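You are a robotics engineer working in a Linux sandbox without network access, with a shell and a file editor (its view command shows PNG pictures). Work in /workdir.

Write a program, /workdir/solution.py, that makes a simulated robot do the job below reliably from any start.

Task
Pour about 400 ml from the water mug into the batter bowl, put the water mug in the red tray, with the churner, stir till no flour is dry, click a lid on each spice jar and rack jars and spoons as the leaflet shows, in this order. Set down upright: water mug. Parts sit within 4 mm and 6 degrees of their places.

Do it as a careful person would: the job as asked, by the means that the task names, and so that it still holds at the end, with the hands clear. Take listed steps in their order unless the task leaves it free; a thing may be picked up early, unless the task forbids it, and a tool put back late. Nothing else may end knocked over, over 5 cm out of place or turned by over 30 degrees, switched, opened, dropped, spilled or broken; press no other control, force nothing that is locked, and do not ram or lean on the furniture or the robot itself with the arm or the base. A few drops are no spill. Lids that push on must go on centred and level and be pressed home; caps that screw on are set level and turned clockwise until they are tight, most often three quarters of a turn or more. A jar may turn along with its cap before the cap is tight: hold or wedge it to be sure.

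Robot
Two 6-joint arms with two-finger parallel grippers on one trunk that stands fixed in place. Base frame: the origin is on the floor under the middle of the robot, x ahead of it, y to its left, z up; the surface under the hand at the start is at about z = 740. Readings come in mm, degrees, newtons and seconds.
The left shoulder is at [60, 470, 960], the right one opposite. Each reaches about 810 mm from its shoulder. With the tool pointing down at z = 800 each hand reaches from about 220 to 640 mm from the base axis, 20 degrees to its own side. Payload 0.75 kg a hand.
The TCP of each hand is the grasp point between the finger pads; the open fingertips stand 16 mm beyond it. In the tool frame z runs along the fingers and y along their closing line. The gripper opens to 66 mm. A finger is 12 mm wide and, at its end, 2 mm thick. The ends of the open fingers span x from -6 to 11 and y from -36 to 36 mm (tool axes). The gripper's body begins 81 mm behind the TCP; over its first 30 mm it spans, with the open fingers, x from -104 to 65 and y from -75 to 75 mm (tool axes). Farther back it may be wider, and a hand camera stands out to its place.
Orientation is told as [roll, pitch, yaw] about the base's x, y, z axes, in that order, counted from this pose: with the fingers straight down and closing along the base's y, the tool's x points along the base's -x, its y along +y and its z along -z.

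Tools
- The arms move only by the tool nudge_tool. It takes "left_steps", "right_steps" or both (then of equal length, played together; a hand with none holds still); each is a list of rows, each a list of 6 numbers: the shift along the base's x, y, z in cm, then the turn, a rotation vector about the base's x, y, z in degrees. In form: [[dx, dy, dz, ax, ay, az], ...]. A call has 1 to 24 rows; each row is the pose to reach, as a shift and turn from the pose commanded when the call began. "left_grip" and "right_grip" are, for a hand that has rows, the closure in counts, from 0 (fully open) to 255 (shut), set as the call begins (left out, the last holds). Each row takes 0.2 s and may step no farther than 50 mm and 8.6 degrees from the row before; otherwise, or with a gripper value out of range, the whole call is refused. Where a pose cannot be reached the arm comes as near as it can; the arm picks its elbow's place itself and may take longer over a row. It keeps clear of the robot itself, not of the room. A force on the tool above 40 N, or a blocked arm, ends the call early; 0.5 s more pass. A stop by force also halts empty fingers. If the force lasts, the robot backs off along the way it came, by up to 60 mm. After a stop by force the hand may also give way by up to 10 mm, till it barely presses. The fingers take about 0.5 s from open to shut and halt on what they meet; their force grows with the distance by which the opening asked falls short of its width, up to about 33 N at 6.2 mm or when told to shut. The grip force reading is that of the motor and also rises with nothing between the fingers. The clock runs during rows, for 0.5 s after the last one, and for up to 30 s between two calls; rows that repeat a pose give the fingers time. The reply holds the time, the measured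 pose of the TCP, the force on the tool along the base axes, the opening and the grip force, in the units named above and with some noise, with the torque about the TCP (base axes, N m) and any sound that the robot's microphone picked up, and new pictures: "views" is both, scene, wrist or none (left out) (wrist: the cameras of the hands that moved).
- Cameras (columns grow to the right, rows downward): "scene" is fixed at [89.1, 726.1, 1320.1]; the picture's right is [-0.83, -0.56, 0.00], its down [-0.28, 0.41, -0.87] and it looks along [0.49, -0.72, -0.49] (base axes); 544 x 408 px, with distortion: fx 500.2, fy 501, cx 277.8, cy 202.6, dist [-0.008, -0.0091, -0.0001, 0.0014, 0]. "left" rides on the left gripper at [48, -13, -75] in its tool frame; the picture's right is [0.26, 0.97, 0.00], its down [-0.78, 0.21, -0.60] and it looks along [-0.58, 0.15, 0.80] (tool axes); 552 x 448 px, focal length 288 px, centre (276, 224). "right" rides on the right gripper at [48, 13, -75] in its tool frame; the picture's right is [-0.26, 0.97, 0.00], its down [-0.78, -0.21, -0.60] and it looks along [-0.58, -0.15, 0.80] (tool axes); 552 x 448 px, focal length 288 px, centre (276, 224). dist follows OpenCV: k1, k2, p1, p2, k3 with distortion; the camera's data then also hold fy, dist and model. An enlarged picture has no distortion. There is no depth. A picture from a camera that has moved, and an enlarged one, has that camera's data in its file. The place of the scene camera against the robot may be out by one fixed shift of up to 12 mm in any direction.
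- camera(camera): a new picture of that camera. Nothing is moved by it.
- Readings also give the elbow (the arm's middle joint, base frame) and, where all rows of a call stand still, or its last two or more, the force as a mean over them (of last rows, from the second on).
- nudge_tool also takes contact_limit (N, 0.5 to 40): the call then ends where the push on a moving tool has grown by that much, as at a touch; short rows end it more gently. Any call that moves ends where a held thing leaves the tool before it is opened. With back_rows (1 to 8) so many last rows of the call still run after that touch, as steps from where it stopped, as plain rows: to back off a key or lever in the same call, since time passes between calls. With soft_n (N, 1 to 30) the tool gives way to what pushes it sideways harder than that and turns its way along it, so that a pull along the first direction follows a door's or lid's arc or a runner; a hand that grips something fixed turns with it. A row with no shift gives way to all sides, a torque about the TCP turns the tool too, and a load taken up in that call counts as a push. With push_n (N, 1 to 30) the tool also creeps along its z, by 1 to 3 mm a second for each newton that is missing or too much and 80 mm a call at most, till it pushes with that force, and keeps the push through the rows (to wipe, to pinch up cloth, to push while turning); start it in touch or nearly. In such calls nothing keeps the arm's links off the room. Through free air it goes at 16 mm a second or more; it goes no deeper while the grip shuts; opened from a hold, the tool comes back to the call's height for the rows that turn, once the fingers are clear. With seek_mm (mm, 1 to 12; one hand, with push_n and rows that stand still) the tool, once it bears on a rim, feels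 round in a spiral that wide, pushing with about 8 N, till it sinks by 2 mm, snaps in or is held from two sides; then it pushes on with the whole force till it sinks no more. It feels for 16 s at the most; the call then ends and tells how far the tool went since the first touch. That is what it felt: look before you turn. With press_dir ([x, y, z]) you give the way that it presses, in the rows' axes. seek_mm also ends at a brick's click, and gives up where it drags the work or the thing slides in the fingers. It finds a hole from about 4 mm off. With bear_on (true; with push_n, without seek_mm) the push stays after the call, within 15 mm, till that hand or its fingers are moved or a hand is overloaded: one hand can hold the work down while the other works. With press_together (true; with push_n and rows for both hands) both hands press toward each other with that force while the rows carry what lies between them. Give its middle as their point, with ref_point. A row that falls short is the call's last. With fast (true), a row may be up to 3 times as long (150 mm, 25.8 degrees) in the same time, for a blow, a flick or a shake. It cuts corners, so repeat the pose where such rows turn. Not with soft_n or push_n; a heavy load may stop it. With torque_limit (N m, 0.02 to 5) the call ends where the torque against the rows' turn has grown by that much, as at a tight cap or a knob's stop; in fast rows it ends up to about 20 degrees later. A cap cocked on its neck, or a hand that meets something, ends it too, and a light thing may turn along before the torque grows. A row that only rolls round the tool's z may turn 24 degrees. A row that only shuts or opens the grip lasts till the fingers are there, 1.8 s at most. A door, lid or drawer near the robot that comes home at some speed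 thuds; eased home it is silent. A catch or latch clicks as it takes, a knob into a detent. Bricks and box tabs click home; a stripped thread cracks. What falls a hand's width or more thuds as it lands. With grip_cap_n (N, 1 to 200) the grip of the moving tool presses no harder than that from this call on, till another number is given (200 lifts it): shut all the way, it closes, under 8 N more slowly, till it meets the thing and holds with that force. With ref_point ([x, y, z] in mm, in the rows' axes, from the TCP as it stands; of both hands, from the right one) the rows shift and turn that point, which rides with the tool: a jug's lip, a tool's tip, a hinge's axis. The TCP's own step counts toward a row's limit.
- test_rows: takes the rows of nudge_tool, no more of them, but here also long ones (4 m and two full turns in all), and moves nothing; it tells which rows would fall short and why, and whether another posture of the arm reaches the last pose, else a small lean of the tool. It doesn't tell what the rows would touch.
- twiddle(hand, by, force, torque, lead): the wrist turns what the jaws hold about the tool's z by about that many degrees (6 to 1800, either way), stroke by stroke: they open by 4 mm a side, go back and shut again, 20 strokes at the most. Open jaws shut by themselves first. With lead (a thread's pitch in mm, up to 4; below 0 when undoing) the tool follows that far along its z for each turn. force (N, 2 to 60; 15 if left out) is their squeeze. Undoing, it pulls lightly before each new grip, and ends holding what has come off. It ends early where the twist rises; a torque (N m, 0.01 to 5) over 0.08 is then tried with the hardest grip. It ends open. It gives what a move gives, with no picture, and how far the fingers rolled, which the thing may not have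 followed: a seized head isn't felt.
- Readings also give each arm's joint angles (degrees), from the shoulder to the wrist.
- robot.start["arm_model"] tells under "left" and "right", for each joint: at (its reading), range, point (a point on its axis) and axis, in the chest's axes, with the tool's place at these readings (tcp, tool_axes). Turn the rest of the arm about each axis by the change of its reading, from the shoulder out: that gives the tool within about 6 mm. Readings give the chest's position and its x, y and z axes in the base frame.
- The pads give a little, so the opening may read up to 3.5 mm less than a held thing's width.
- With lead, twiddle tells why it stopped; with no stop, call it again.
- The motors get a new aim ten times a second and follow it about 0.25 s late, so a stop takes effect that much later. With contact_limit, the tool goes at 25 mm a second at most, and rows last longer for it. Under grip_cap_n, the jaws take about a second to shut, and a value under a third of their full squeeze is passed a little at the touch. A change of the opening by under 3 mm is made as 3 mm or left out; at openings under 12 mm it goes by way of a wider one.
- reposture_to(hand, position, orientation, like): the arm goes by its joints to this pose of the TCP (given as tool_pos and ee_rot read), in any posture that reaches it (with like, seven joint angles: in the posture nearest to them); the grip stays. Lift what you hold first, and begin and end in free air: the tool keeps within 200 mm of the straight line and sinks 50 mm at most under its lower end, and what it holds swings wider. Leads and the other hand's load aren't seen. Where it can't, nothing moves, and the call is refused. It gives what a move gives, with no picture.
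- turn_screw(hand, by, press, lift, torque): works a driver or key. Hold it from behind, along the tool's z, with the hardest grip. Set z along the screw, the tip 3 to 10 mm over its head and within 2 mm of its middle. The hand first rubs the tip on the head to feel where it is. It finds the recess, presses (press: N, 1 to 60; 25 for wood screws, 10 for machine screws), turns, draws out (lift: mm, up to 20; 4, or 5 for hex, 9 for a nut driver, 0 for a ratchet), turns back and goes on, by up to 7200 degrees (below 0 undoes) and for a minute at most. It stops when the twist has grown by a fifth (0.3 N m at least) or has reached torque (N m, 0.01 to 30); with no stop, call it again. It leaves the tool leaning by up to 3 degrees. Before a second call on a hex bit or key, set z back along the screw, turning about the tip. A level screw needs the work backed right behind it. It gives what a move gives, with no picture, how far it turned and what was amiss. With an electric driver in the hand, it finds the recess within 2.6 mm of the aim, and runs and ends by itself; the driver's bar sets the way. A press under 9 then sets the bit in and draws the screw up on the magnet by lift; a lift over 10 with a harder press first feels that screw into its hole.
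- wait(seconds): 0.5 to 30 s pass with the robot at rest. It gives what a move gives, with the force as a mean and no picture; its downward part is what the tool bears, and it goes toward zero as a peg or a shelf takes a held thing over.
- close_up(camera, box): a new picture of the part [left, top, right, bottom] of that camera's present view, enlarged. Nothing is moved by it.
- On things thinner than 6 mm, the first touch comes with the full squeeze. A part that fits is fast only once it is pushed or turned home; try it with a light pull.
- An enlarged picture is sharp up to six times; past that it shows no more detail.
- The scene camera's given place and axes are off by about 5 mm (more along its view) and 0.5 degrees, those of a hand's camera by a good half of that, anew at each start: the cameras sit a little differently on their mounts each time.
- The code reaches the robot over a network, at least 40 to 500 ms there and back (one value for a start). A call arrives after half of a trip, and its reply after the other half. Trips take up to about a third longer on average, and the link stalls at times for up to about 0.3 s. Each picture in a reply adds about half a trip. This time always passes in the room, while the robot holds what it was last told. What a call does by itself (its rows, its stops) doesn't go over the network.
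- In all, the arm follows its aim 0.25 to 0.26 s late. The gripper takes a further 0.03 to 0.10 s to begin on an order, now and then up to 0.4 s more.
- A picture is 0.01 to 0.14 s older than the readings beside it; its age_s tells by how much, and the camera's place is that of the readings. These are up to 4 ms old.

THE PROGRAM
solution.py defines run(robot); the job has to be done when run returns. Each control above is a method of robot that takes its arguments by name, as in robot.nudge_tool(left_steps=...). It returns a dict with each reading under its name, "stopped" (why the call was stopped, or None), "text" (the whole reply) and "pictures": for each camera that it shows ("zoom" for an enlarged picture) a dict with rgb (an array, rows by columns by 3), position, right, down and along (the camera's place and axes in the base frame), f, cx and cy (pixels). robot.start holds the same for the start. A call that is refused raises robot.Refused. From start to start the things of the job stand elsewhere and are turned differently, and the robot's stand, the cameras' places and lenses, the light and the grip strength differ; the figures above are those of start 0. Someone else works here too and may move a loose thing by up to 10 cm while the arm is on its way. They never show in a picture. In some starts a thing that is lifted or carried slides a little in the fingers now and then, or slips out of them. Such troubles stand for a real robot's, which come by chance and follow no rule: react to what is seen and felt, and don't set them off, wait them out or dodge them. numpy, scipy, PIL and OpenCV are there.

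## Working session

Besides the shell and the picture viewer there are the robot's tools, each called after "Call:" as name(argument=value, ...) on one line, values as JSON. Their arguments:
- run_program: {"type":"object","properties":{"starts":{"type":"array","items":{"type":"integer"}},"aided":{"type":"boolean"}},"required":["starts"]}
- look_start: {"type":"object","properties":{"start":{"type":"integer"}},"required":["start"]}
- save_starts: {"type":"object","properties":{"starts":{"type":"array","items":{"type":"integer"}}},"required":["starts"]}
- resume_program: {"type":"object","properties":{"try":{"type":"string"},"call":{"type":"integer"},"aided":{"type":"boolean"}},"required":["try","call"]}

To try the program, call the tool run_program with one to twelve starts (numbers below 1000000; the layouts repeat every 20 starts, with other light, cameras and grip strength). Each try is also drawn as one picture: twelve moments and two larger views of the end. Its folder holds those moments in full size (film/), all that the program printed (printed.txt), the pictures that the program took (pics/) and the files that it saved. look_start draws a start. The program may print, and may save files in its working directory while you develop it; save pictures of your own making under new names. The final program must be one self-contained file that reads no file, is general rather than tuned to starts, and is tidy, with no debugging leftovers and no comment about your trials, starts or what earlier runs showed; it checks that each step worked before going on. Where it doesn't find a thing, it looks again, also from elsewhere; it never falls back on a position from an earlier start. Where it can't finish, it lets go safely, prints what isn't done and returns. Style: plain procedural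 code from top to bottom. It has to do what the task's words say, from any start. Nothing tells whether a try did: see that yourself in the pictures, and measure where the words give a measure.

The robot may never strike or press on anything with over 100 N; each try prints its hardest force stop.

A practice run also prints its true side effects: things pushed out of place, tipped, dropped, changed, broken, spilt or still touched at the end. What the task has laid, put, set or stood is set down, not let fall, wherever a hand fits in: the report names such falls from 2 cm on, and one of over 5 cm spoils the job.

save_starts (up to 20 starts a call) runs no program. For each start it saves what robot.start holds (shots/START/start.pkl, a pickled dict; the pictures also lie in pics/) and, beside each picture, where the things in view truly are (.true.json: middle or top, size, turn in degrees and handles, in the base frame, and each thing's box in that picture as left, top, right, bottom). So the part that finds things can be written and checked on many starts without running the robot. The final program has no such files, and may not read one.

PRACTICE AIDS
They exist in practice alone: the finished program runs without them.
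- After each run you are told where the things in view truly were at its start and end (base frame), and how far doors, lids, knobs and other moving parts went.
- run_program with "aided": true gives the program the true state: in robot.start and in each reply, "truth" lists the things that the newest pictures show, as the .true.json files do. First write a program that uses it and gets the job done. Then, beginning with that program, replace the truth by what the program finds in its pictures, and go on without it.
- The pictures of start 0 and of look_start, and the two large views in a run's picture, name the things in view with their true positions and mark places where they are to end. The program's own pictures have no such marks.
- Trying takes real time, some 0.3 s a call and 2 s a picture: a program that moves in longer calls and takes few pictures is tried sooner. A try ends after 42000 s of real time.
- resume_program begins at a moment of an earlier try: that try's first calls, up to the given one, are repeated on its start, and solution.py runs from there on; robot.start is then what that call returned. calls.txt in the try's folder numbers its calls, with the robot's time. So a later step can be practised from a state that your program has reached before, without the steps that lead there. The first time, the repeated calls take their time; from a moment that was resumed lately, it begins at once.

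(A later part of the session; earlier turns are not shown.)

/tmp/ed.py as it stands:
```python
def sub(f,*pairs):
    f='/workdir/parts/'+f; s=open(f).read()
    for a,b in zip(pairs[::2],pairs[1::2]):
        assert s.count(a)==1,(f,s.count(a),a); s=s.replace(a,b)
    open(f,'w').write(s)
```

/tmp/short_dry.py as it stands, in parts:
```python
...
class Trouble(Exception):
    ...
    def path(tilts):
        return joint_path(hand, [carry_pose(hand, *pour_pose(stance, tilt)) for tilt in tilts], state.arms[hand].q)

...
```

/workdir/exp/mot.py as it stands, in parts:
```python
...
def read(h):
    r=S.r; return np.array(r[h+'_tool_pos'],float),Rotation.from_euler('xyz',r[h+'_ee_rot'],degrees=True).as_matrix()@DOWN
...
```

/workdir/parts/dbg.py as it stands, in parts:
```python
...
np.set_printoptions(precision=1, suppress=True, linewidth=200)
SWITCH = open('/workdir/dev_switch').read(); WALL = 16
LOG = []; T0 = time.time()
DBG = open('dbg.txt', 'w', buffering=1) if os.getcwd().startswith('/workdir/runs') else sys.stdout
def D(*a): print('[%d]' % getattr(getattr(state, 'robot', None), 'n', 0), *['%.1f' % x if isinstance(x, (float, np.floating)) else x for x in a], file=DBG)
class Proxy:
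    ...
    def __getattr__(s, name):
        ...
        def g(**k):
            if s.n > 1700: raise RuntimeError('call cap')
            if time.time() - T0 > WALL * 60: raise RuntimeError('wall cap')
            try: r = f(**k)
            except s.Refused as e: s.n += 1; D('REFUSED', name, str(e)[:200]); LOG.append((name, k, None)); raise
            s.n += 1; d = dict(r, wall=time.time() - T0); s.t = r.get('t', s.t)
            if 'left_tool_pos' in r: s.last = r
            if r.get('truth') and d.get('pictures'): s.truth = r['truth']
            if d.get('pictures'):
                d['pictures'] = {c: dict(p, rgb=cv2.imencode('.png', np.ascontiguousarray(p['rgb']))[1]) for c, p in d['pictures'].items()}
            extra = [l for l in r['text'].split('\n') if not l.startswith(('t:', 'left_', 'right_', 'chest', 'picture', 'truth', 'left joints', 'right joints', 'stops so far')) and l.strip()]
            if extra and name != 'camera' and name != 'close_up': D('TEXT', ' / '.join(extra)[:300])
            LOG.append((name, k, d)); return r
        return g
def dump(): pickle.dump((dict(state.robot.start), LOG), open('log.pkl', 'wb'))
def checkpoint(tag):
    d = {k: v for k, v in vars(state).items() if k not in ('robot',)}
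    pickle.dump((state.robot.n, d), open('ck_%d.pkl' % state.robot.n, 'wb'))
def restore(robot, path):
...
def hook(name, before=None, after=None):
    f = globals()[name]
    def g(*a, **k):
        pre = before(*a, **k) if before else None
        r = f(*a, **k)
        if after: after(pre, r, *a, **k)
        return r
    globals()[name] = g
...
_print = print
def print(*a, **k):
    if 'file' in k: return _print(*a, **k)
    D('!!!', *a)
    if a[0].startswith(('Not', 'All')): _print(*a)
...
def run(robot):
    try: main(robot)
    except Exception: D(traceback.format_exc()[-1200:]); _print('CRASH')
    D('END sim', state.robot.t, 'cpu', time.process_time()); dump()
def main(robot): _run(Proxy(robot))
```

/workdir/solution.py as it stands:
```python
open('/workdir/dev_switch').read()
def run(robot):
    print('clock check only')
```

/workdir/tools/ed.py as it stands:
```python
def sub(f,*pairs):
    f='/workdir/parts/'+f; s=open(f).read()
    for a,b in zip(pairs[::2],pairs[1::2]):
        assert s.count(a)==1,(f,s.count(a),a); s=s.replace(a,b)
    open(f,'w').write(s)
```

```bash
cd /workdir
cat > exp/whole.py <<'E'
# whole practice tries: they end when the practice time is over, or when too many of the batch have failed by the end of the stir
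import calendar, glob
PRACTICE_END = calendar.timegm((2027, 1, 1, 8, 42, 0))
BATCH = '../' + os.path.basename(os.getcwd()).split('_')[0] + '_start*/'
EARLY = ('find the things', 'pour the water', 'put the mug in the tray', 'stir the batter', 'put the churner back', 'wet the last lumps of flour')
PAST_STIR = []
def mark(name):
    try: open(name, 'w').close()
    except OSError: pass
def must_end():
    if any(w in EARLY for w in state.undone): mark('mark_failed')
    elif not PAST_STIR and time.time() - T0 > 4 * 3600: mark('mark_late')
    if T0 < PRACTICE_END < time.time(): return 'practice time over'
    failed, both = len(glob.glob(BATCH + 'mark_failed')), len({os.path.dirname(p) for p in glob.glob(BATCH + 'mark_*')})
    if time.time() - T0 < 4.4 * 3600 and (failed >= 3 or both >= 6): return 'batch given up'
hook('put_churner_back', None, lambda p, r: PAST_STIR.append(1))
E
cp parts/dbg.py old11/dbg.py
python - <<'E'
exec(open('/workdir/tools/ed.py').read())
s = open('/workdir/parts/dbg.py').read()
s = s.replace("SWITCH = open('/workdir/dev_switch').read(); WALL = 16\n", "def must_end(): return None\n")
s = s.replace("            if time.time() - T0 > WALL * 60: raise RuntimeError('wall cap')\n", "            if must_end(): raise RuntimeError(must_end())\n")
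s = s.replace("def dump(): pickle.dump(", "def dump():\n    if DBG is not sys.stdout: pickle.dump(")
s = s.replace("    pickle.dump((state.robot.n, d), open(", "    if DBG is not sys.stdout: pickle.dump((state.robot.n, d), open(")
s = s.replace("    except Exception: D(traceback.format_exc()[-1200:]); _print('CRASH')\n", "    except Exception as e:\n        D(traceback.format_exc()[-1200:]); _print('CUT SHORT' if must_end() else 'CRASH', e)\n        if not must_end() and not PAST_STIR: mark('mark_failed')\n")
open('/workdir/exp/dbg_whole.py', 'w').write(s)
E
cat parts/[a-z]_*.py exp/dbg_whole.py exp/whole.py > solution.py; python -c "
import solution, time
solution.state.undone=[]
print(solution.must_end(), (solution.PRACTICE_END-time.time())/3600, solution.BATCH)"; diff parts/dbg.py exp/dbg_whole.py; grep -n "def probe" -A18 parts/f_hands.py; cat tools/mock.py | head -30; grep -rl "until" runs/031_start148/*.txt
```

```text
None 10.705774416857295 ../workdir_start*/
6c6
< SWITCH = open('/workdir/dev_switch').read(); WALL = 16
---
> def must_end(): return None
16c16
<             if time.time() - T0 > WALL * 60: raise RuntimeError('wall cap')
---
>             if must_end(): raise RuntimeError(must_end())
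28c28,29
< def dump(): pickle.dump((dict(state.robot.start), LOG), open('log.pkl', 'wb'))
---
> def dump():
>     if DBG is not sys.stdout: pickle.dump((dict(state.robot.start), LOG), open('log.pkl', 'wb'))
31c32
<     pickle.dump((state.robot.n, d), open('ck_%d.pkl' % state.robot.n, 'wb'))
---
>     if DBG is not sys.stdout: pickle.dump((state.robot.n, d), open('ck_%d.pkl' % state.robot.n, 'wb'))
79c80,82
<     except Exception: D(traceback.format_exc()[-1200:]); _print('CRASH')
---
>     except Exception as e:
>         D(traceback.format_exc()[-1200:]); _print('CUT SHORT' if must_end() else 'CRASH', e)
>         if not must_end() and not PAST_STIR: mark('mark_failed')
324:def probe(stance, mouth):
325-    """Try if the load passes a mouth. Only the shoulder moves, so the load does not skid if it lands on the edge.
326-
327-    A load that stops only a little too high may hang on the joint's friction, so it is aimed lower once more.
328-    """
329-    hand, arm = stance.hand, state.arms[stance.hand]
330-    shoulder = np.eye(6)[1]
331-    rest = arm.q - sag(hand, arm.q) + np.where(shoulder, arm.lag[1], arm.lag.mean(0))
332-    per_mm = shoulder * np.degrees(1 / apart(mouth, SHOULDER[hand]))
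333-    goal = rest + per_mm * (held_pose(hand)[0][2] - mouth[2] + PASSED + sticking(hand, mouth) + 0.5)
334-    command(hand, [arm.aim_q + share * (goal - arm.aim_q) for share in (0.4, 0.75, 1, 1)])
335-    depth = mouth[2] - held_pose(hand)[0][2]
336-    if PASSED / 2 < depth <= PASSED:
337-        command(hand, [goal + 4.5 * per_mm] * 2)
338-        return mouth[2] - held_pose(hand)[0][2] > depth + 2.2
339-    return depth > PASSED
340-
341-
342-def entries(stance, mouth, across):
# ideal-arm mock with stubbed vision: catches errors, counts rows/calls/cpu per phase.  mock.py [-v] layouts...
exec(open('/workdir/tools/full.py').read())
import collections, cProfile, pstats
V='-v' in sys.argv; PROF='-p' in sys.argv; args=[int(a) for a in sys.argv[1:] if a[0]!='-']
class Mock:
    class Refused(Exception): pass
    def __init__(s): s.pose={h:a.aim for h,a in state.arms.items()}; s.gap={h:66. for h in SIDE}; s.t=0; s.calls=0; s.rows=0; s.minroom=99; s.q={h:a.q for h,a in state.arms.items()}; s.snap=False
    def reply(s):
        r=dict(text='heard: snap' if s.snap else '',stopped=None,pictures=dict(left=None,right=None)); s.snap=False
        for h,a in state.arms.items():
            q=nominal_joints(h,*s.pose[h],s.q[h]); q=q+sag(h,q); s.q[h]=q; p,R=nominal_pose(h,q)
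            r.update({h+'_joint angles':np.insert(q,2,0),h+'_tool_pos':p,h+'_ee_rot':Rotation.from_matrix(R@POINTING_DOWN).as_euler('xyz',degrees=True),h+'_finger_gap':s.gap[h],h+'_wrist_force':[0,0,0]})
        return r
    def nudge_tool(s,**k):
        h='left' if 'left_steps' in k else 'right'; rows=np.array(k[h+'_steps']); assert 0<len(rows)<=24; p,R=s.pose[h]; m=3 if k.get('fast') else 1; last=(p,R)
        for row in rows:
            now=(p+10*row[:3],turn(row[3:])@R); assert length(now[0]-last[0])<50*m and length(turn_vector(now[1]@last[1].T))<8.6*m; last=now
        s.pose[h]=last; s.t+=.2*len(rows)+.7; s.calls+=1; s.rows+=len(rows)
        if h+'_grip' in k:
            g=66*(1-k[h+'_grip']/255); s.t+=.25
            s.gap[h]={'lid':47,'capped':47,'jar':41,'spoon':17,'churner':14,'mug':5}[s.want.kind] if g==0 and s.want else g
        if V: _print('   ',h[0],len(rows),'fast' if m>1 else '',k.get(h+'_grip',''),k.get('views',''),(last[0]-[0,0,740]).round())
        return s.reply()
    def reposture_to(s,hand,position,orientation,like): s.t+=1.5; o.append('X'); s.pose[hand]=(np.array(position),Rotation.from_euler('xyz',orientation,degrees=True).as_matrix()@POINTING_DOWN); s.q[hand]=np.delete(like,2); return s.reply()
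    want=None
JOINT_PLAY=JOINT_PLAY*0.01
def make_view(hand,p): a=state.arms[hand]; return blank_view(hand,a.q,a.lens)
def measure(v,t): return True
def sight(*a): return None
def enlarge(v,*a): return v
```

```bash
cd /workdir; find . /tmp -xdev -type f -newermt '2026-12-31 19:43:00' ! -newermt '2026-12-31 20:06:00' -printf '%TH:%TM %p\n' 2>/dev/null | grep -v 'runs/030' | sort | head -5; find runs/030_* -type f -printf '%CH:%CM %p\n' | sort | tail -3; find runs/032_* -type f -printf '%CH:%CM %p\n' | sort | tail -2
```

```text
20:01 /tmp/bw.py
20:02 ./view/a.png
20:02 /tmp/mu.py
20:03 /tmp/js.py
20:03 /tmp/js2.py
19:48 runs/030_start157/film/09_342s.png
19:48 runs/030_start157/film/10_426s.png
19:48 runs/030_start157/film/11_476s.png
20:53 runs/032_start200/log.pkl
20:53 runs/032_start200/printed.txt
```

Call:
run_program(starts=[221,223,224,226,227,229,230,232,233,235,237,238])

```text
start 221: the program ran to its end; ended at 606 s after 315 calls; force stops 0; side effects: none; picture: runs/034_start221/film.png
truly, at the start (base frame, mm): water mug middle [452.0, 331.0, 805.0], turned -158.0 degrees; batter bowl middle [584.0, 63.0, 780.0], turned -93.0 degrees; mug tray top [622.0, 250.0, 745.0], turned -107.0 degrees; churner middle [450.0, 113.0, 756.0], turned 2.0 degrees; teak spice rack middle [629.0, -243.0, 754.0], turned -91.0 degrees; turmeric jar middle [485.0, -251.0, 769.0], turned 86.0 degrees; chilli jar middle [295.0, 39.0, 769.0], turned 12.0 degrees; mustard jar middle [509.0, -318.0, 769.0], turned 88.0 degrees; salt jar middle [402.0, -280.0, 769.0], turned 46.0 degrees; cumin jar middle [661.0, -519.0, 769.0], turned 92.0 degrees; coriander jar middle [280.0, -264.0, 769.0], turned -162.0 degrees; tasting spoon middle [422.0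, -583.0, 758.0], turned 151.0 degrees; tasting spoon middle [570.0, -506.0, 758.0], turned -96.0 degrees; steel jar lid middle [317.0, -43.0, 747.0], turned 149.0 degrees; steel jar lid middle [463.0, -87.0, 747.0], turned 103.0 degrees; steel jar lid middle [490.0, -165.0, 747.0], turned 172.0 degrees
truly, at the end (base frame, mm): water mug middle [607.0, 245.0, 810.0], turned -167.0 degrees; batter bowl middle [584.0, 63.0, 780.0], turned -92.0 degrees; churner middle [453.0, 113.0, 756.0], turned 3.0 degrees; teak spice rack middle [629.0, -243.0, 754.0], turned -91.0 degrees; turmeric jar middle [671.0, -124.0, 783.0], turned 153.0 degrees; chilli jar middle [670.0, -188.0, 783.0], turned -20.0 degrees; mustard jar middle [669.0, -252.0, 783.0], turned 107.0 degrees; salt jar middle [603.0, -123.0, 783.0], turned 51.0 degrees; cumin jar middle [602.0, -188.0, 783.0], turned 141.0 degrees; coriander jar middle [601.0, -252.0, 783.0], turned -168.0 degrees; tasting spoon middle [628.0, -317.0, 772.0], turned -180.0 degrees; tasting spoon middle [627.0, -371.0, 772.0], turned 178.0 degrees; steel jar lid middle [670.0, -188.0, 808.0], turned 120.0 degrees; steel jar lid middle [602.0, -188.0, 808.0], turned 102.0 degrees; steel jar lid middle [671.0, -124.0, 808.0], turned -129.0 degrees; steel jar lid middle [669.0, -252.0, 808.0], turned 134.0 degrees
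All done.

start 223: the program ran to its end; ended at 804 s after 413 calls; force stops 0; side effects: none; picture: runs/034_start223/film.png
truly, at the start (base frame, mm): water mug middle [497.0, 390.0, 805.0], turned 115.0 degrees; batter bowl middle [637.0, 202.0, 780.0], turned -176.0 degrees; mug tray top [751.0, 380.0, 745.0], turned -88.0 degrees; churner middle [405.0, 246.0, 756.0], turned -1.0 degrees; teak spice rack middle [632.0, -89.0, 754.0], turned -88.0 degrees; turmeric jar middle [507.0, -93.0, 769.0], turned -70.0 degrees; chilli jar middle [489.0, 117.0, 769.0], turned 177.0 degrees; mustard jar middle [451.0, -18.0, 769.0], turned -175.0 degrees; salt jar middle [339.0, 31.0, 769.0], turned 99.0 degrees; cumin jar middle [512.0, -167.0, 769.0], turned 18.0 degrees; coriander jar middle [330.0, 194.0, 769.0], turned -17.0 degrees; tasting spoon middle [695.0, -349.0, 758.0], turned -98.0 degrees; tasting spoon middle [605.0, -343.0, 758.0], turned -109.0 degrees; steel jar lid middle [424.0, 55.0, 747.0], turned -92.0 degrees; steel jar lid middle [306.0, -225.0, 747.0], turned 17.0 degrees; steel jar lid middle [235.0, 54.0, 747.0], turned -147.0 degrees
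truly, at the end (base frame, mm): water mug middle [743.0, 401.0, 810.0], turned 134.0 degrees; batter bowl middle [637.0, 202.0, 780.0], turned -176.0 degrees; mug tray top [751.0, 380.0, 745.0], turned -88.0 degrees; churner middle [405.0, 246.0, 756.0], turned 0.0 degrees; teak spice rack middle [601.0, -110.0, 754.0], turned -79.0 degrees; turmeric jar middle [618.0, 15.0, 783.0], turned -94.0 degrees; chilli jar middle [630.0, -48.0, 783.0], turned 175.0 degrees; mustard jar middle [642.0, -111.0, 783.0], turned 178.0 degrees; salt jar middle [552.0, 2.0, 783.0], turned 83.0 degrees; cumin jar middle [564.0, -60.0, 783.0], turned 32.0 degrees; coriander jar middle [576.0, -123.0, 783.0], turned -70.0 degrees; tasting spoon middle [626.0, -235.0, 772.0], turned -169.0 degrees; tasting spoon middle [616.0, -182.0, 772.0], turned -168.0 degrees; steel jar lid middle [552.0, 2.0, 808.0], turned -125.0 degrees; steel jar lid middle [618.0, 15.0, 808.0], turned -12.0 degrees; steel jar lid middle [576.0, -123.0, 808.0], turned -96.0 degrees
All done.

start 224: the program ran to its end; ended at 879 s after 427 calls; force stops 0; side effects: none; picture: runs/034_start224/film.png
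truly, at the start (base frame, mm): water mug middle [464.0, 339.0, 805.0], turned -172.0 degrees; batter bowl middle [553.0, 109.0, 780.0], turned -87.0 degrees; mug tray top [667.0, 327.0, 745.0], turned -80.0 degrees; churner middle [405.0, 146.0, 756.0], turned -1.0 degrees; teak spice rack middle [637.0, -170.0, 754.0], turned -94.0 degrees; turmeric jar middle [486.0, -286.0, 769.0], turned -118.0 degrees; chilli jar middle [405.0, -283.0, 769.0], turned -146.0 degrees; mustard jar middle [435.0, -365.0, 769.0], turned -110.0 degrees; salt jar middle [499.0, -155.0, 769.0], turned -151.0 degrees; cumin jar middle [364.0, -516.0, 769.0], turned -37.0 degrees; coriander jar middle [418.0, -106.0, 769.0], turned 131.0 degrees; tasting spoon middle [651.0, -429.0, 758.0], turned -92.0 degrees; tasting spoon middle [573.0, -435.0, 758.0], turned -84.0 degrees; steel jar lid middle [413.0, -9.0, 747.0], turned -88.0 degrees; steel jar lid middle [240.0, -202.0, 747.0], turned -165.0 degrees; steel jar lid middle [302.0, 68.0, 747.0], turned 28.0 degrees
truly, at the end (base frame, mm): water mug middle [651.0, 324.0, 810.0], turned -173.0 degrees; batter bowl middle [553.0, 109.0, 780.0], turned -86.0 degrees; mug tray top [667.0, 327.0, 745.0], turned -80.0 degrees; churner middle [407.0, 145.0, 756.0], turned -1.0 degrees; teak spice rack middle [623.0, -177.0, 754.0], turned -95.0 degrees; turmeric jar middle [673.0, -61.0, 783.0], turned -110.0 degrees; chilli jar middle [667.0, -126.0, 783.0], turned -139.0 degrees; mustard jar middle [662.0, -189.0, 783.0], turned -94.0 degrees; salt jar middle [605.0, -56.0, 783.0], turned -145.0 degrees; cumin jar middle [599.0, -120.0, 783.0], turned 20.0 degrees; coriander jar middle [594.0, -183.0, 783.0], turned 120.0 degrees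; tasting spoon middle [613.0, -304.0, 772.0], turned 176.0 degrees; tasting spoon middle [610.0, -568.0, 747.0], turned 3.0 degrees; steel jar lid middle [594.0, -183.0, 808.0], turned -108.0 degrees; steel jar lid middle [673.0, -61.0, 808.0], turned -157.0 degrees; steel jar lid middle [599.0, -120.0, 808.0], turned 12.0 degrees
Not done: rack spoon 2.

start 226: the program ran to its end; ended at 917 s after 464 calls; force stops 0; side effects: none; picture: runs/034_start226/film.png
truly, at the start (base frame, mm): water mug middle [466.0, 435.0, 805.0], turned 74.0 degrees; batter bowl middle [673.0, 148.0, 780.0], turned -83.0 degrees; mug tray top [680.0, 334.0, 745.0], turned -84.0 degrees; churner middle [441.0, 163.0, 756.0], turned 3.0 degrees; teak spice rack middle [669.0, -143.0, 754.0], turned -90.0 degrees; turmeric jar middle [297.0, -296.0, 769.0], turned -66.0 degrees; chilli jar middle [346.0, 114.0, 769.0], turned -40.0 degrees; mustard jar middle [550.0, -386.0, 769.0], turned 149.0 degrees; salt jar middle [524.0, -157.0, 769.0], turned -151.0 degrees; cumin jar middle [314.0, -117.0, 769.0], turned -115.0 degrees; coriander jar middle [521.0, 67.0, 769.0], turned 93.0 degrees; tasting spoon middle [742.0, -396.0, 758.0], turned -70.0 degrees; tasting spoon middle [640.0, -406.0, 758.0], turned -96.0 degrees; steel jar lid middle [537.0, -299.0, 747.0], turned -26.0 degrees; steel jar lid middle [362.0, -32.0, 747.0], turned 98.0 degrees; steel jar lid middle [461.0, -44.0, 747.0], turned 43.0 degrees
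truly, at the end (base frame, mm): water mug middle [698.0, 350.0, 810.0], turned 51.0 degrees; batter bowl middle [673.0, 148.0, 780.0], turned -82.0 degrees; mug tray top [680.0, 333.0, 745.0], turned -84.0 degrees; churner middle [436.0, 164.0, 756.0], turned 4.0 degrees; teak spice rack middle [639.0, -160.0, 754.0], turned -83.0 degrees; turmeric jar middle [664.0, -36.0, 783.0], turned -76.0 degrees; chilli jar middle [672.0, -99.0, 783.0], turned -66.0 degrees; mustard jar middle [680.0, -163.0, 783.0], turned -179.0 degrees; salt jar middle [596.0, -45.0, 783.0], turned -145.0 degrees; cumin jar middle [605.0, -108.0, 783.0], turned -129.0 degrees; coriander jar middle [613.0, -172.0, 783.0], turned 48.0 degrees; tasting spoon middle [657.0, -286.0, 772.0], turned -171.0 degrees; tasting spoon middle [651.0, -232.0, 772.0], turned -171.0 degrees; steel jar lid middle [596.0, -45.0, 808.0], turned -7.0 degrees; steel jar lid middle [613.0, -172.0, 808.0], turned 56.0 degrees; steel jar lid middle [672.0, -99.0, 808.0], turned 33.0 degrees
All done.

start 227: the program ran to its end; ended at 714 s after 316 calls; force stops 0; side effects: none; picture: runs/034_start227/film.png
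truly, at the start (base frame, mm): water mug middle [501.0, 367.0, 805.0], turned -84.0 degrees; batter bowl middle [604.0, 107.0, 780.0], turned -98.0 degrees; mug tray top [691.0, 313.0, 745.0], turned -87.0 degrees; churner middle [383.0, 139.0, 756.0], turned 4.0 degrees; teak spice rack middle [620.0, -179.0, 754.0], turned -90.0 degrees; turmeric jar middle [484.0, -315.0, 769.0], turned 178.0 degrees; chilli jar middle [445.0, -83.0, 769.0], turned -78.0 degrees; mustard jar middle [518.0, -385.0, 769.0], turned 163.0 degrees; salt jar middle [612.0, -394.0, 769.0], turned -70.0 degrees; cumin jar middle [279.0, -38.0, 769.0], turned 77.0 degrees; coriander jar middle [312.0, 42.0, 769.0], turned -66.0 degrees; tasting spoon middle [651.0, -507.0, 758.0], turned -16.0 degrees; tasting spoon middle [481.0, -516.0, 758.0], turned -145.0 degrees; steel jar lid middle [306.0, -124.0, 747.0], turned -106.0 degrees; steel jar lid middle [481.0, -177.0, 747.0], turned -127.0 degrees; steel jar lid middle [302.0, -212.0, 747.0], turned 1.0 degrees
truly, at the end (base frame, mm): water mug middle [693.0, 290.0, 810.0], turned -93.0 degrees; batter bowl middle [604.0, 107.0, 780.0], turned -98.0 degrees; mug tray top [691.0, 313.0, 745.0], turned -87.0 degrees; churner middle [382.0, 138.0, 756.0], turned 4.0 degrees; teak spice rack middle [620.0, -179.0, 754.0], turned -90.0 degrees; turmeric jar middle [661.0, -60.0, 783.0], turned -167.0 degrees; chilli jar middle [660.0, -124.0, 783.0], turned -77.0 degrees; mustard jar middle [660.0, -188.0, 783.0], turned -176.0 degrees; salt jar middle [592.0, -60.0, 783.0], turned -41.0 degrees; cumin jar middle [592.0, -123.0, 783.0], turned 56.0 degrees; coriander jar middle [592.0, -188.0, 783.0], turned -86.0 degrees; tasting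 spoon middle [618.0, -306.0, 772.0], turned 180.0 degrees; tasting spoon middle [620.0, -255.0, 772.0], turned -178.0 degrees; steel jar lid middle [592.0, -188.0, 808.0], turned -118.0 degrees; steel jar lid middle [660.0, -124.0, 808.0], turned -117.0 degrees; steel jar lid middle [592.0, -123.0, 808.0], turned -4.0 degrees
All done.

start 229: the program ran to its end; ended at 637 s after 317 calls; force stops 0; side effects: none; picture: runs/034_start229/film.png
truly, at the start (base frame, mm): water mug middle [494.0, 290.0, 805.0], turned 113.0 degrees; batter bowl middle [582.0, 108.0, 780.0], turned -90.0 degrees; mug tray top [723.0, 315.0, 745.0], turned -95.0 degrees; churner middle [398.0, 190.0, 756.0], turned -2.0 degrees; teak spice rack middle [634.0, -180.0, 754.0], turned -88.0 degrees; turmeric jar middle [260.0, -265.0, 769.0], turned -128.0 degrees; chilli jar middle [517.0, -42.0, 769.0], turned -82.0 degrees; mustard jar middle [367.0, -490.0, 769.0], turned 174.0 degrees; salt jar middle [505.0, -230.0, 769.0], turned 99.0 degrees; cumin jar middle [458.0, -298.0, 769.0], turned 88.0 degrees; coriander jar middle [324.0, -10.0, 769.0], turned -67.0 degrees; tasting spoon middle [739.0, -470.0, 758.0], turned -132.0 degrees; tasting spoon middle [588.0, -436.0, 758.0], turned -77.0 degrees; steel jar lid middle [411.0, -128.0, 747.0], turned 83.0 degrees; steel jar lid middle [507.0, -119.0, 747.0], turned -99.0 degrees; steel jar lid middle [374.0, -358.0, 747.0], turned 52.0 degrees
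truly, at the end (base frame, mm): water mug middle [713.0, 332.0, 810.0], turned 142.0 degrees; batter bowl middle [582.0, 108.0, 780.0], turned -90.0 degrees; churner middle [401.0, 186.0, 756.0], turned 0.0 degrees; teak spice rack middle [625.0, -185.0, 754.0], turned -88.0 degrees; turmeric jar middle [662.0, -64.0, 783.0], turned -150.0 degrees; chilli jar middle [664.0, -128.0, 783.0], turned -96.0 degrees; mustard jar middle [666.0, -192.0, 783.0], turned -143.0 degrees; salt jar middle [594.0, -67.0, 783.0], turned 123.0 degrees; cumin jar middle [596.0, -130.0, 783.0], turned 106.0 degrees; coriander jar middle [598.0, -194.0, 783.0], turned -90.0 degrees; tasting spoon middle [630.0, -311.0, 772.0], turned -179.0 degrees; tasting spoon middle [627.0, -259.0, 772.0], turned -179.0 degrees; steel jar lid middle [664.0, -128.0, 808.0], turned 75.0 degrees; steel jar lid middle [666.0, -192.0, 808.0], turned -104.0 degrees; steel jar lid middle [596.0, -130.0, 808.0], turned 73.0 degrees; steel jar lid middle [598.0, -194.0, 808.0], turned 45.0 degrees
All done.

start 230: the program ran to its end; ended at 759 s after 313 calls; force stops 0; side effects: none; picture: runs/034_start230/film.png
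truly, at the start (base frame, mm): water mug middle [495.0, 242.0, 805.0], turned 120.0 degrees; batter bowl middle [547.0, 51.0, 780.0], turned -91.0 degrees; churner middle [367.0, 121.0, 756.0], turned 11.0 degrees; teak spice rack middle [616.0, -234.0, 754.0], turned -88.0 degrees; turmeric jar middle [405.0, -138.0, 769.0], turned 169.0 degrees; chilli jar middle [488.0, -91.0, 769.0], turned -84.0 degrees; mustard jar middle [219.0, -168.0, 769.0], turned 129.0 degrees; salt jar middle [493.0, -228.0, 769.0], turned 15.0 degrees; cumin jar middle [481.0, -357.0, 769.0], turned -136.0 degrees; coriander jar middle [284.0, 62.0, 769.0], turned 112.0 degrees; tasting spoon middle [690.0, -558.0, 758.0], turned -150.0 degrees; tasting spoon middle [538.0, -491.0, 758.0], turned 133.0 degrees; steel jar lid middle [418.0, -215.0, 747.0], turned 103.0 degrees; steel jar lid middle [315.0, -87.0, 747.0], turned 173.0 degrees; steel jar lid middle [317.0, -265.0, 747.0], turned 30.0 degrees; steel jar lid middle [400.0, -381.0, 747.0], turned -52.0 degrees
truly, at the end (base frame, mm): water mug middle [654.0, 281.0, 810.0], turned 134.0 degrees; batter bowl middle [547.0, 51.0, 780.0], turned -90.0 degrees; churner middle [366.0, 121.0, 756.0], turned 10.0 degrees; teak spice rack middle [616.0, -234.0, 754.0], turned -88.0 degrees; turmeric jar middle [653.0, -114.0, 783.0], turned 157.0 degrees; chilli jar middle [655.0, -178.0, 783.0], turned -90.0 degrees; mustard jar middle [657.0, -242.0, 783.0], turned 42.0 degrees; salt jar middle [586.0, -116.0, 783.0], turned 13.0 degrees; cumin jar middle [587.0, -181.0, 783.0], turned -99.0 degrees; coriander jar middle [589.0, -244.0, 783.0], turned 99.0 degrees; tasting spoon middle [621.0, -362.0, 772.0], turned 180.0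 degrees; tasting spoon middle [620.0, -310.0, 772.0], turned -178.0 degrees; steel jar lid middle [655.0, -178.0, 808.0], turned -180.0 degrees; steel jar lid middle [589.0, -244.0, 808.0], turned 177.0 degrees; steel jar lid middle [653.0, -114.0, 808.0], turned 19.0 degrees; steel jar lid middle [657.0, -242.0, 808.0], turned -3.0 degrees
All done.

start 232: the program ran to its end; ended at 681 s after 344 calls; force stops 0; side effects: none; picture: runs/034_start232/film.png
truly, at the start (base frame, mm): water mug middle [479.0, 354.0, 805.0], turned -89.0 degrees; batter bowl middle [576.0, 152.0, 780.0], turned -98.0 degrees; mug tray top [619.0, 378.0, 745.0], turned -93.0 degrees; churner middle [405.0, 196.0, 756.0], turned -1.0 degrees; teak spice rack middle [649.0, -130.0, 754.0], turned -91.0 degrees; turmeric jar middle [374.0, -440.0, 769.0], turned 155.0 degrees; chilli jar middle [308.0, -55.0, 769.0], turned -71.0 degrees; mustard jar middle [481.0, -250.0, 769.0], turned -165.0 degrees; salt jar middle [307.0, 114.0, 769.0], turned -127.0 degrees; cumin jar middle [405.0, 35.0, 769.0], turned -95.0 degrees; coriander jar middle [498.0, -84.0, 769.0], turned -107.0 degrees; tasting spoon middle [684.0, -397.0, 758.0], turned 54.0 degrees; tasting spoon middle [576.0, -367.0, 758.0], turned 100.0 degrees; steel jar lid middle [327.0, 227.0, 747.0], turned -178.0 degrees; steel jar lid middle [408.0, -136.0, 747.0], turned -70.0 degrees; steel jar lid middle [401.0, -222.0, 747.0], turned 156.0 degrees
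truly, at the end (base frame, mm): water mug middle [625.0, 356.0, 810.0], turned -78.0 degrees; batter bowl middle [576.0, 152.0, 780.0], turned -97.0 degrees; churner middle [404.0, 195.0, 756.0], turned 0.0 degrees; teak spice rack middle [619.0, -149.0, 754.0], turned -84.0 degrees; turmeric jar middle [646.0, -27.0, 783.0], turned -155.0 degrees; chilli jar middle [653.0, -91.0, 783.0], turned -88.0 degrees; mustard jar middle [660.0, -154.0, 783.0], turned -165.0 degrees; salt jar middle [579.0, -34.0, 783.0], turned -136.0 degrees; cumin jar middle [585.0, -98.0, 783.0], turned -98.0 degrees; coriander jar middle [592.0, -161.0, 783.0], turned -111.0 degrees; tasting spoon middle [631.0, -277.0, 772.0], turned -174.0 degrees; tasting spoon middle [630.0, -223.0, 772.0], turned -172.0 degrees; steel jar lid middle [646.0, -27.0, 808.0], turned 150.0 degrees; steel jar lid middle [585.0, -98.0, 808.0], turned -70.0 degrees; steel jar lid middle [592.0, -161.0, 808.0], turned 161.0 degrees; steel jar lid middle [579.0, -34.0, 808.0], turned 124.0 degrees
All done.

start 233: the program ran to its end; ended at 686 s after 349 calls; force stops 0; side effects: none; picture: runs/034_start233/film.png
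truly, at the start (base frame, mm): water mug middle [478.0, 358.0, 805.0], turned 141.0 degrees; batter bowl middle [581.0, 117.0, 780.0], turned -89.0 degrees; mug tray top [686.0, 310.0, 745.0], turned -106.0 degrees; churner middle [417.0, 118.0, 756.0], turned -8.0 degrees; teak spice rack middle [651.0, -163.0, 754.0], turned -88.0 degrees; turmeric jar middle [305.0, -354.0, 769.0], turned 46.0 degrees; chilli jar middle [513.0, -71.0, 769.0], turned -4.0 degrees; mustard jar middle [328.0, -476.0, 769.0], turned 103.0 degrees; salt jar middle [441.0, -53.0, 769.0], turned 117.0 degrees; cumin jar middle [476.0, -400.0, 769.0], turned 173.0 degrees; coriander jar middle [351.0, -267.0, 769.0], turned -18.0 degrees; tasting spoon middle [707.0, -430.0, 758.0], turned -90.0 degrees; tasting spoon middle [436.0, -493.0, 758.0], turned 33.0 degrees; steel jar lid middle [292.0, 16.0, 747.0], turned 28.0 degrees; steel jar lid middle [480.0, -167.0, 747.0], turned 55.0 degrees; steel jar lid middle [357.0, -71.0, 747.0], turned -47.0 degrees
truly, at the end (base frame, mm): water mug middle [673.0, 320.0, 810.0], turned 158.0 degrees; batter bowl middle [581.0, 117.0, 780.0], turned -89.0 degrees; churner middle [417.0, 118.0, 756.0], turned -6.0 degrees; teak spice rack middle [632.0, -174.0, 754.0], turned -89.0 degrees; turmeric jar middle [669.0, -55.0, 783.0], turned 43.0 degrees; chilli jar middle [670.0, -119.0, 783.0], turned 11.0 degrees; mustard jar middle [672.0, -183.0, 783.0], turned 71.0 degrees; salt jar middle [601.0, -56.0, 783.0], turned 103.0 degrees; cumin jar middle [603.0, -120.0, 783.0], turned -156.0 degrees; coriander jar middle [604.0, -184.0, 783.0], turned -17.0 degrees; tasting spoon middle [634.0, -303.0, 772.0], turned -179.0 degrees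; tasting spoon middle [634.0, -250.0, 772.0], turned -179.0 degrees; steel jar lid middle [672.0, -183.0, 808.0], turned -67.0 degrees; steel jar lid middle [601.0, -56.0, 808.0], turned 49.0 degrees; steel jar lid middle [669.0, -55.0, 808.0], turned -90.0 degrees; steel jar lid middle [670.0, -119.0, 808.0], turned -99.0 degrees
All done.

start 235: the program ran to its end; ended at 741 s after 338 calls; force stops 0; side effects: none; picture: runs/034_start235/film.png
truly, at the start (base frame, mm): water mug middle [518.0, 511.0, 805.0], turned -176.0 degrees; batter bowl middle [615.0, 210.0, 780.0], turned -97.0 degrees; mug tray top [678.0, 405.0, 745.0], turned -92.0 degrees; churner middle [440.0, 274.0, 756.0], turned -3.0 degrees; teak spice rack middle [608.0, -70.0, 754.0], turned -92.0 degrees; turmeric jar middle [275.0, -353.0, 769.0], turned 85.0 degrees; chilli jar middle [320.0, -42.0, 769.0], turned -151.0 degrees; mustard jar middle [514.0, -448.0, 769.0], turned 148.0 degrees; salt jar middle [649.0, -332.0, 769.0], turned -161.0 degrees; cumin jar middle [420.0, -111.0, 769.0], turned 8.0 degrees; coriander jar middle [376.0, 44.0, 769.0], turned 92.0 degrees; tasting spoon middle [748.0, -425.0, 758.0], turned -154.0 degrees; tasting spoon middle [569.0, -342.0, 758.0], turned -77.0 degrees; steel jar lid middle [331.0, 397.0, 747.0], turned 14.0 degrees; steel jar lid middle [417.0, -195.0, 747.0], turned -88.0 degrees; steel jar lid middle [346.0, 130.0, 747.0], turned -156.0 degrees
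truly, at the end (base frame, mm): water mug middle [661.0, 405.0, 810.0], turned 173.0 degrees; batter bowl middle [615.0, 210.0, 780.0], turned -97.0 degrees; mug tray top [678.0, 405.0, 745.0], turned -92.0 degrees; churner middle [440.0, 274.0, 756.0], turned -3.0 degrees; teak spice rack middle [580.0, -92.0, 754.0], turned -85.0 degrees; turmeric jar middle [609.0, 30.0, 783.0], turned 98.0 degrees; chilli jar middle [615.0, -34.0, 783.0], turned -171.0 degrees; mustard jar middle [621.0, -98.0, 783.0], turned 177.0 degrees; salt jar middle [542.0, 24.0, 783.0], turned -145.0 degrees; cumin jar middle [547.0, -40.0, 783.0], turned 6.0 degrees; coriander jar middle [553.0, -103.0, 783.0], turned 80.0 degrees; tasting spoon middle [591.0, -221.0, 772.0], turned -176.0 degrees; tasting spoon middle [585.0, -166.0, 772.0], turned -176.0 degrees; steel jar lid middle [553.0, -103.0, 808.0], turned -53.0 degrees; steel jar lid middle [547.0, -40.0, 808.0], turned -84.0 degrees; steel jar lid middle [615.0, -34.0, 808.0], turned -140.0 degrees
All done.

start 237: the program ran to its end; ended at 734 s after 397 calls; force stops 0; side effects: none; picture: runs/034_start237/film.png
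truly, at the start (base frame, mm): water mug middle [442.0, 376.0, 805.0], turned -138.0 degrees; batter bowl middle [582.0, 102.0, 780.0], turned -92.0 degrees; mug tray top [675.0, 295.0, 745.0], turned -75.0 degrees; churner middle [441.0, 143.0, 756.0], turned -1.0 degrees; teak spice rack middle [615.0, -174.0, 754.0], turned -92.0 degrees; turmeric jar middle [450.0, -532.0, 769.0], turned 0.0 degrees; chilli jar middle [346.0, 101.0, 769.0], turned -161.0 degrees; mustard jar middle [426.0, -453.0, 769.0], turned 153.0 degrees; salt jar middle [408.0, -115.0, 769.0], turned 93.0 degrees; cumin jar middle [745.0, -354.0, 769.0], turned 118.0 degrees; coriander jar middle [490.0, -49.0, 769.0], turned 71.0 degrees; tasting spoon middle [720.0, -441.0, 758.0], turned -4.0 degrees; tasting spoon middle [334.0, -156.0, 758.0], turned 86.0 degrees; steel jar lid middle [525.0, 257.0, 747.0], turned -87.0 degrees; steel jar lid middle [242.0, -176.0, 747.0], turned -78.0 degrees; steel jar lid middle [469.0, -227.0, 747.0], turned -65.0 degrees
truly, at the end (base frame, mm): water mug middle [657.0, 286.0, 810.0], turned -163.0 degrees; batter bowl middle [582.0, 102.0, 780.0], turned -91.0 degrees; churner middle [442.0, 141.0, 756.0], turned -2.0 degrees; teak spice rack middle [615.0, -174.0, 754.0], turned -92.0 degrees; turmeric jar middle [659.0, -57.0, 783.0], turned 37.0 degrees; chilli jar middle [657.0, -121.0, 783.0], turned -180.0 degrees; mustard jar middle [654.0, -185.0, 783.0], turned 175.0 degrees; salt jar middle [591.0, -55.0, 783.0], turned 82.0 degrees; cumin jar middle [588.0, -118.0, 783.0], turned 166.0 degrees; coriander jar middle [586.0, -182.0, 783.0], turned 74.0 degrees; tasting spoon middle [612.0, -302.0, 772.0], turned 178.0 degrees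; tasting spoon middle [611.0, -248.0, 772.0], turned 178.0 degrees; steel jar lid middle [657.0, -121.0, 808.0], turned -110.0 degrees; steel jar lid middle [586.0, -182.0, 808.0], turned -58.0 degrees; steel jar lid middle [591.0, -55.0, 808.0], turned -61.0 degrees; steel jar lid middle [654.0, -185.0, 808.0], turned -9.0 degrees
All done.

start 238: the program ran to its end; ended at 739 s after 339 calls; force stops 0; side effects: none; picture: runs/034_start238/film.png
truly, at the start (base frame, mm): water mug middle [459.0, 351.0, 805.0], turned -76.0 degrees; batter bowl middle [590.0, 99.0, 780.0], turned -82.0 degrees; mug tray top [648.0, 315.0, 745.0], turned -55.0 degrees; churner middle [443.0, 151.0, 756.0], turned 3.0 degrees; teak spice rack middle [643.0, -186.0, 754.0], turned -86.0 degrees; turmeric jar middle [322.0, -159.0, 769.0], turned -46.0 degrees; chilli jar middle [334.0, 8.0, 769.0], turned 25.0 degrees; mustard jar middle [513.0, -437.0, 769.0], turned -99.0 degrees; salt jar middle [465.0, -143.0, 769.0], turned -157.0 degrees; cumin jar middle [476.0, -514.0, 769.0], turned -149.0 degrees; coriander jar middle [466.0, -242.0, 769.0], turned -177.0 degrees; tasting spoon middle [692.0, -431.0, 758.0], turned -103.0 degrees; tasting spoon middle [603.0, -452.0, 758.0], turned -84.0 degrees; steel jar lid middle [462.0, -56.0, 747.0], turned -151.0 degrees; steel jar lid middle [253.0, -19.0, 747.0], turned 178.0 degrees; steel jar lid middle [507.0, -344.0, 747.0], turned 99.0 degrees
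truly, at the end (base frame, mm): water mug middle [652.0, 293.0, 810.0], turned -78.0 degrees; batter bowl middle [590.0, 99.0, 780.0], turned -82.0 degrees; mug tray top [648.0, 315.0, 745.0], turned -55.0 degrees; churner middle [442.0, 149.0, 756.0], turned 4.0 degrees; teak spice rack middle [636.0, -190.0, 754.0], turned -86.0 degrees; chilli jar middle [673.0, -133.0, 783.0], turned -11.0 degrees; salt jar middle [601.0, -73.0, 783.0], turned -159.0 degrees; cumin jar middle [605.0, -137.0, 783.0], turned -103.0 degrees; coriander jar middle [609.0, -201.0, 783.0], turned -162.0 degrees; tasting spoon middle [644.0, -319.0, 772.0], turned -177.0 degrees; tasting spoon middle [643.0, -264.0, 772.0], turned -177.0 degrees; steel jar lid middle [601.0, -73.0, 808.0], turned -155.0 degrees; steel jar lid middle [673.0, -133.0, 808.0], turned 131.0 degrees; steel jar lid middle [605.0, -137.0, 808.0], turned 126.0 degrees; steel jar lid middle [609.0, -201.0, 808.0], turned 3.0 degrees
All done.
```

```bash
cd /workdir; cp solution.py /tmp/run034.py; cat parts/[a-z]_*.py > solution.py; mkdir -p old12; cp parts/*.py old12/; python tools/stats.py 034; for d in runs/034_*; do echo "== $d"; grep -h 'WATER\|lumps\|!!!\|END' $d/dbg.txt | cut -c1-170; grep '=====' $d/dbg.txt | tail -1; done
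```

```text
221 | +bS +S +bS +S +S +S | + + -+ -+ + + | t0 236  stir 81 back 14 close 113 rack 103 spoon 53 away 2 = 369 tr 0 [315] !!! All done.
223 | +bS +S +S +S +S +S | + + + -+ + + | t0 392  stir 66 back 15 close 107 rack 118 spoon 100 away 3 = 411 tr 1 [413] !!! All done.
224 | +bS +S +S +bS +bS +bS | + + + + + + | t0 286  stir 87 back 15 close 131 rack 126 spoon 227 away 3 = 592 tr 10 [427] !!! Not done: rack spoon 2.
226 | +S +S +S +S +S +S | + + ---+ -----+ + + | t0 435  stir 74 back 17 close 100 rack 201 spoon 85 away 3 = 481 tr 1 [464] !!! All done.
227 | +S +S +S +S +S +S | + + + + + + | t0 363  stir 71 back 16 close 97 rack 111 spoon 51 away 3 = 351 tr 0 [316] !!! All done.
229 | +S +S +S +S +S +S | + -+ + + + + | t0 275  stir 75 back 15 close 112 rack 110 spoon 44 away 3 = 360 tr 1 [317] !!! All done.
230 | +bS +S +bS +S +S +bS | + + + + + + | t0 269  stir 81 back 16 close 143 rack 127 spoon 116 away 3 = 489 tr 3 [313] !!! All done.
232 | +S +S +S +S +S +S | + + + + + + | t0 321  stir 84 back 15 close 97 rack 113 spoon 46 away 3 = 359 tr 0 [344] !!! All done.
233 | +bS +S +S +bS +bS +bbS | -+ + + + + -+ | t0 281  stir 75 back 15 close 130 rack 127 spoon 52 away 3 = 404 tr 1 [349] !!! All done.
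235 | +S +S +S +S +S +bS | + + + + + + | t0 337  stir 76 back 16 close 113 rack 121 spoon 72 away 3 = 404 tr 0 [338] !!! All done.
237 | -+S +S +S +bS +bS +S | ---+ --+ + + -+ + | t0 317  stir 84 back 13 close 112 rack 146 spoon 56 away 2 = 416 tr 0 [397] !!! All done.
238 | +bS +bS +bS +bS +S +bS | + + --+ + + -+ | t0 286  stir 84 back 16 close 144 rack 139 spoon 64 away 3 = 452 tr 0 [339] !!! All done.
== runs/034_start221
[29] WATER 445.5
[69] WATER 51.9
[126]   lumps [(4196, array([-19.,  11.])), (788, array([39., 32.])), (143, array([ 34., -51.])), (136, array([ -0., -59.])), (28, array([-17.,  65.])), (15, array([-8., 
[132]   lumps [(175, array([-61.,   8.])), (172, array([55., 33.]))] sim 299.8 wall 104.8
[138]   lumps [] sim 318.1 wall 134.0
[315] !!! All done.
[315] END sim 606.1 cpu 46.0
[314] ===== take the hands away sim 603.4 cpu 46.0 wall 143.2
== runs/034_start223
[29] WATER 443.2
[62] WATER 24.3
[201]   lumps [(2380, array([36., 25.])), (2344, array([-27.,   5.])), (161, array([ 48., -38.])), (138, array([-56.,  -1.])), (39, array([ 13., -28.])), (17, array([-36.
[208]   lumps [] sim 458.9 wall 113.0
[362] !!! While trying to rack spoon 2: the right arm was stopped: stopped in row 2 (right hand): the held thing left the tool; the commanded pose is now the measured one
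[413] !!! All done.
[413] END sim 803.9 cpu 63.4
[412] ===== take the hands away sim 800.7 cpu 63.4 wall 297.7
== runs/034_start224
[29] WATER 437.4
[64] WATER 55.1
[132]   lumps [(4897, array([-13.,  15.])), (418, array([ 44., -33.])), (249, array([54., 19.])), (240, array([-24., -50.])), (27, array([-58., -26.]))] sim 334.4 wall 75
[139]   lumps [(766, array([39., 31.])), (41, array([-32.,  49.]))] sim 354.6 wall 112.2
[146]   lumps [] sim 374.6 wall 143.9
[321] !!! While trying to rack spoon 2: the right arm was stopped: stopped in row 7 (right hand): the held thing left the tool; the commanded pose is now the measured one
[332] !!! While trying to rack spoon 2: the fingers do not hold the spoon 2.
[339] !!! While trying to rack spoon 2: the fingers do not hold the spoon 2.
[348] !!! While trying to rack spoon 2: the fingers do not hold the spoon 2.
[359] !!! While trying to rack spoon 2: the fingers do not hold the spoon 2.
[369] !!! While trying to rack spoon 2: the fingers do not hold the spoon 2.
[379] !!! While trying to rack spoon 2: the fingers do not hold the spoon 2.
[388] !!! While trying to rack spoon 2: the fingers do not hold the spoon 2.
[396] !!! While trying to rack spoon 2: the fingers do not hold the spoon 2.
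[403] !!! While trying to rack spoon 2: the fingers do not hold the spoon 2.
[427] !!! Not done: rack spoon 2.
[427] END sim 879.2 cpu 61.4
[426] ===== take the hands away sim 876.2 cpu 61.3 wall 156.6
== runs/034_start226
[29] WATER 450.1
[69] WATER 29.6
[210]   lumps [(1882, array([-35.,  -1.])), (1724, array([32., 34.])), (213, array([55., -8.])), (188, array([ 22., -14.])), (169, array([-23., -55.])), (144, array([ 47.
[216]   lumps [(9, array([-66., -14.]))] sim 504.2 wall 138.7
[218]   lumps [] sim 510.1 wall 148.3
[424] !!! While trying to rack spoon 1: spoon 1 is off the middle of its slot.
[464] !!! All done.
[464] END sim 917.2 cpu 67.0
[463] ===== take the hands away sim 913.8 cpu 67.0 wall 304.1
== runs/034_start227
[29] WATER 447.8
[64] WATER 82.9
[99] WATER 71.2
[163]   lumps [(2345, array([-16.,  -5.])), (1539, array([25., 42.])), (558, array([-42., -30.])), (154, array([-30., -53.])), (149, array([62., -6.])), (140, array([-10.
[169]   lumps [] sim 434.5 wall 126.3
[316] !!! All done.
[316] END sim 714.3 cpu 57.4
[315] ===== take the hands away sim 711.3 cpu 57.4 wall 304.0
== runs/034_start229
[29] WATER 439.7
[62] WATER 50.9
[138]   lumps [(4380, array([-1., 18.])), (782, array([-38., -38.])), (269, array([13., 56.])), (118, array([ 35., -49.])), (15, array([-60., -17.]))] sim 320.4 wall 73.6
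[145]   lumps [(74, array([-17.,  61.])), (22, array([54., 32.])), (9, array([11., 63.]))] sim 339.6 wall 107.4
[149]   lumps [] sim 351.2 wall 128.3
[177] !!! While trying to close the salt jar: the salt is not where it was.
[317] !!! All done.
[317] END sim 636.7 cpu 58.0
[316] ===== take the hands away sim 633.6 cpu 58.0 wall 292.7
== runs/034_start230
[29] WATER 443.2
[62] WATER 62.6
[113]   lumps [(4194, array([-3.,  6.])), (589, array([-44., -35.])), (179, array([27., 50.])), (143, array([-19.,  55.])), (133, array([ 27., -51.])), (117, array([-3., 
[119]   lumps [(9, array([-32., -53.]))] sim 338.9 wall 113.5
[121]   lumps [(12, array([-22.,  58.]))] sim 345.1 wall 123.8
[123]   lumps [] sim 351.1 wall 134.2
[259] !!! While trying to rack spoon 1: the fingers do not hold the spoon 1.
[264] !!! While trying to rack spoon 1: the spoon 1 has moved.
[294] !!! While trying to rack spoon 2: spoon 2 is off the middle of its slot.
[313] !!! All done.
[313] END sim 758.4 cpu 54.0
[312] ===== take the hands away sim 754.9 cpu 54.0 wall 305.5
== runs/034_start232
[29] WATER 451.2
[65] WATER 81.9
[160]   lumps [(3638, array([-20.,  18.])), (509, array([44., 20.])), (120, array([ 10., -19.])), (109, array([ 36., -42.])), (93, array([ -6., -23.])), (70, array([ 17.,
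[167]   lumps [(165, array([57., 18.])), (107, array([-56.,  14.])), (9, array([36., 47.]))] sim 386.1 wall 106.7
[174]   lumps [] sim 405.3 wall 140.9
[344] !!! All done.
[344] END sim 680.7 cpu 57.6
[343] ===== take the hands away sim 677.6 cpu 57.6 wall 313.4
== runs/034_start233
[29] WATER 444.3
[63] WATER 54.1
[141]   lumps [(4640, array([-2., 21.])), (488, array([ 14., -54.])), (186, array([-56., -20.])), (164, array([-40., -36.])), (95, array([-65.,  -1.])), (86, array([ 48.,
[148]   lumps [(107, array([31., 50.])), (54, array([52., 29.]))] sim 348.3 wall 104.4
[152]   lumps [] sim 356.7 wall 118.5
[162] !!! While trying to close the salt jar: the lid 5 is not where it was.
[349] !!! All done.
[349] END sim 685.6 cpu 59.1
[348] ===== take the hands away sim 682.5 cpu 59.1 wall 300.9
== runs/034_start235
[29] WATER 443.2
[63] WATER 56.2
[155]   lumps [(3793, array([-15.,  -0.])), (944, array([45., 25.])), (340, array([13., 59.])), (324, array([-58., -17.]))] sim 388.2 wall 77.4
[162]   lumps [(9, array([-17.,  62.]))] sim 408.9 wall 114.8
[164]   lumps [] sim 414.1 wall 124.3
[338] !!! All done.
[338] END sim 741.3 cpu 58.0
[337] ===== take the hands away sim 737.9 cpu 58.0 wall 305.7
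== runs/034_start237
[29] WATER 448.9
[67] WATER 15.8
[168]   lumps [(5629, array([-6., 13.])), (71, array([-50., -45.])), (47, array([ 43., -26.]))] sim 365.6 wall 133.5
[174]   lumps [(85, array([47., 33.])), (32, array([-59.,  31.])), (28, array([57., 10.])), (19, array([-23.,  59.]))] sim 384.2 wall 161.8
[180]   lumps [] sim 402.5 wall 183.7
[397] !!! All done.
[397] END sim 734.0 cpu 53.4
[396] ===== take the hands away sim 731.1 cpu 53.4 wall 192.7
== runs/034_start238
[29] WATER 439.7
[69] WATER 25.4
[128]   lumps [(254, array([-7., 56.])), (144, array([48., 34.])), (88, array([-7., 24.])), (71, array([-67.,   4.])), (67, array([-53., -21.])), (61, array([-17.,   9.])
[134]   lumps [(68, array([55., 27.])), (9, array([-43.,  53.]))] sim 360.9 wall 112.7
[138]   lumps [] sim 370.7 wall 130.5
[339] !!! All done.
[339] END sim 738.9 cpu 56.5
[338] ===== take the hands away sim 735.6 cpu 56.5 wall 294.5
```

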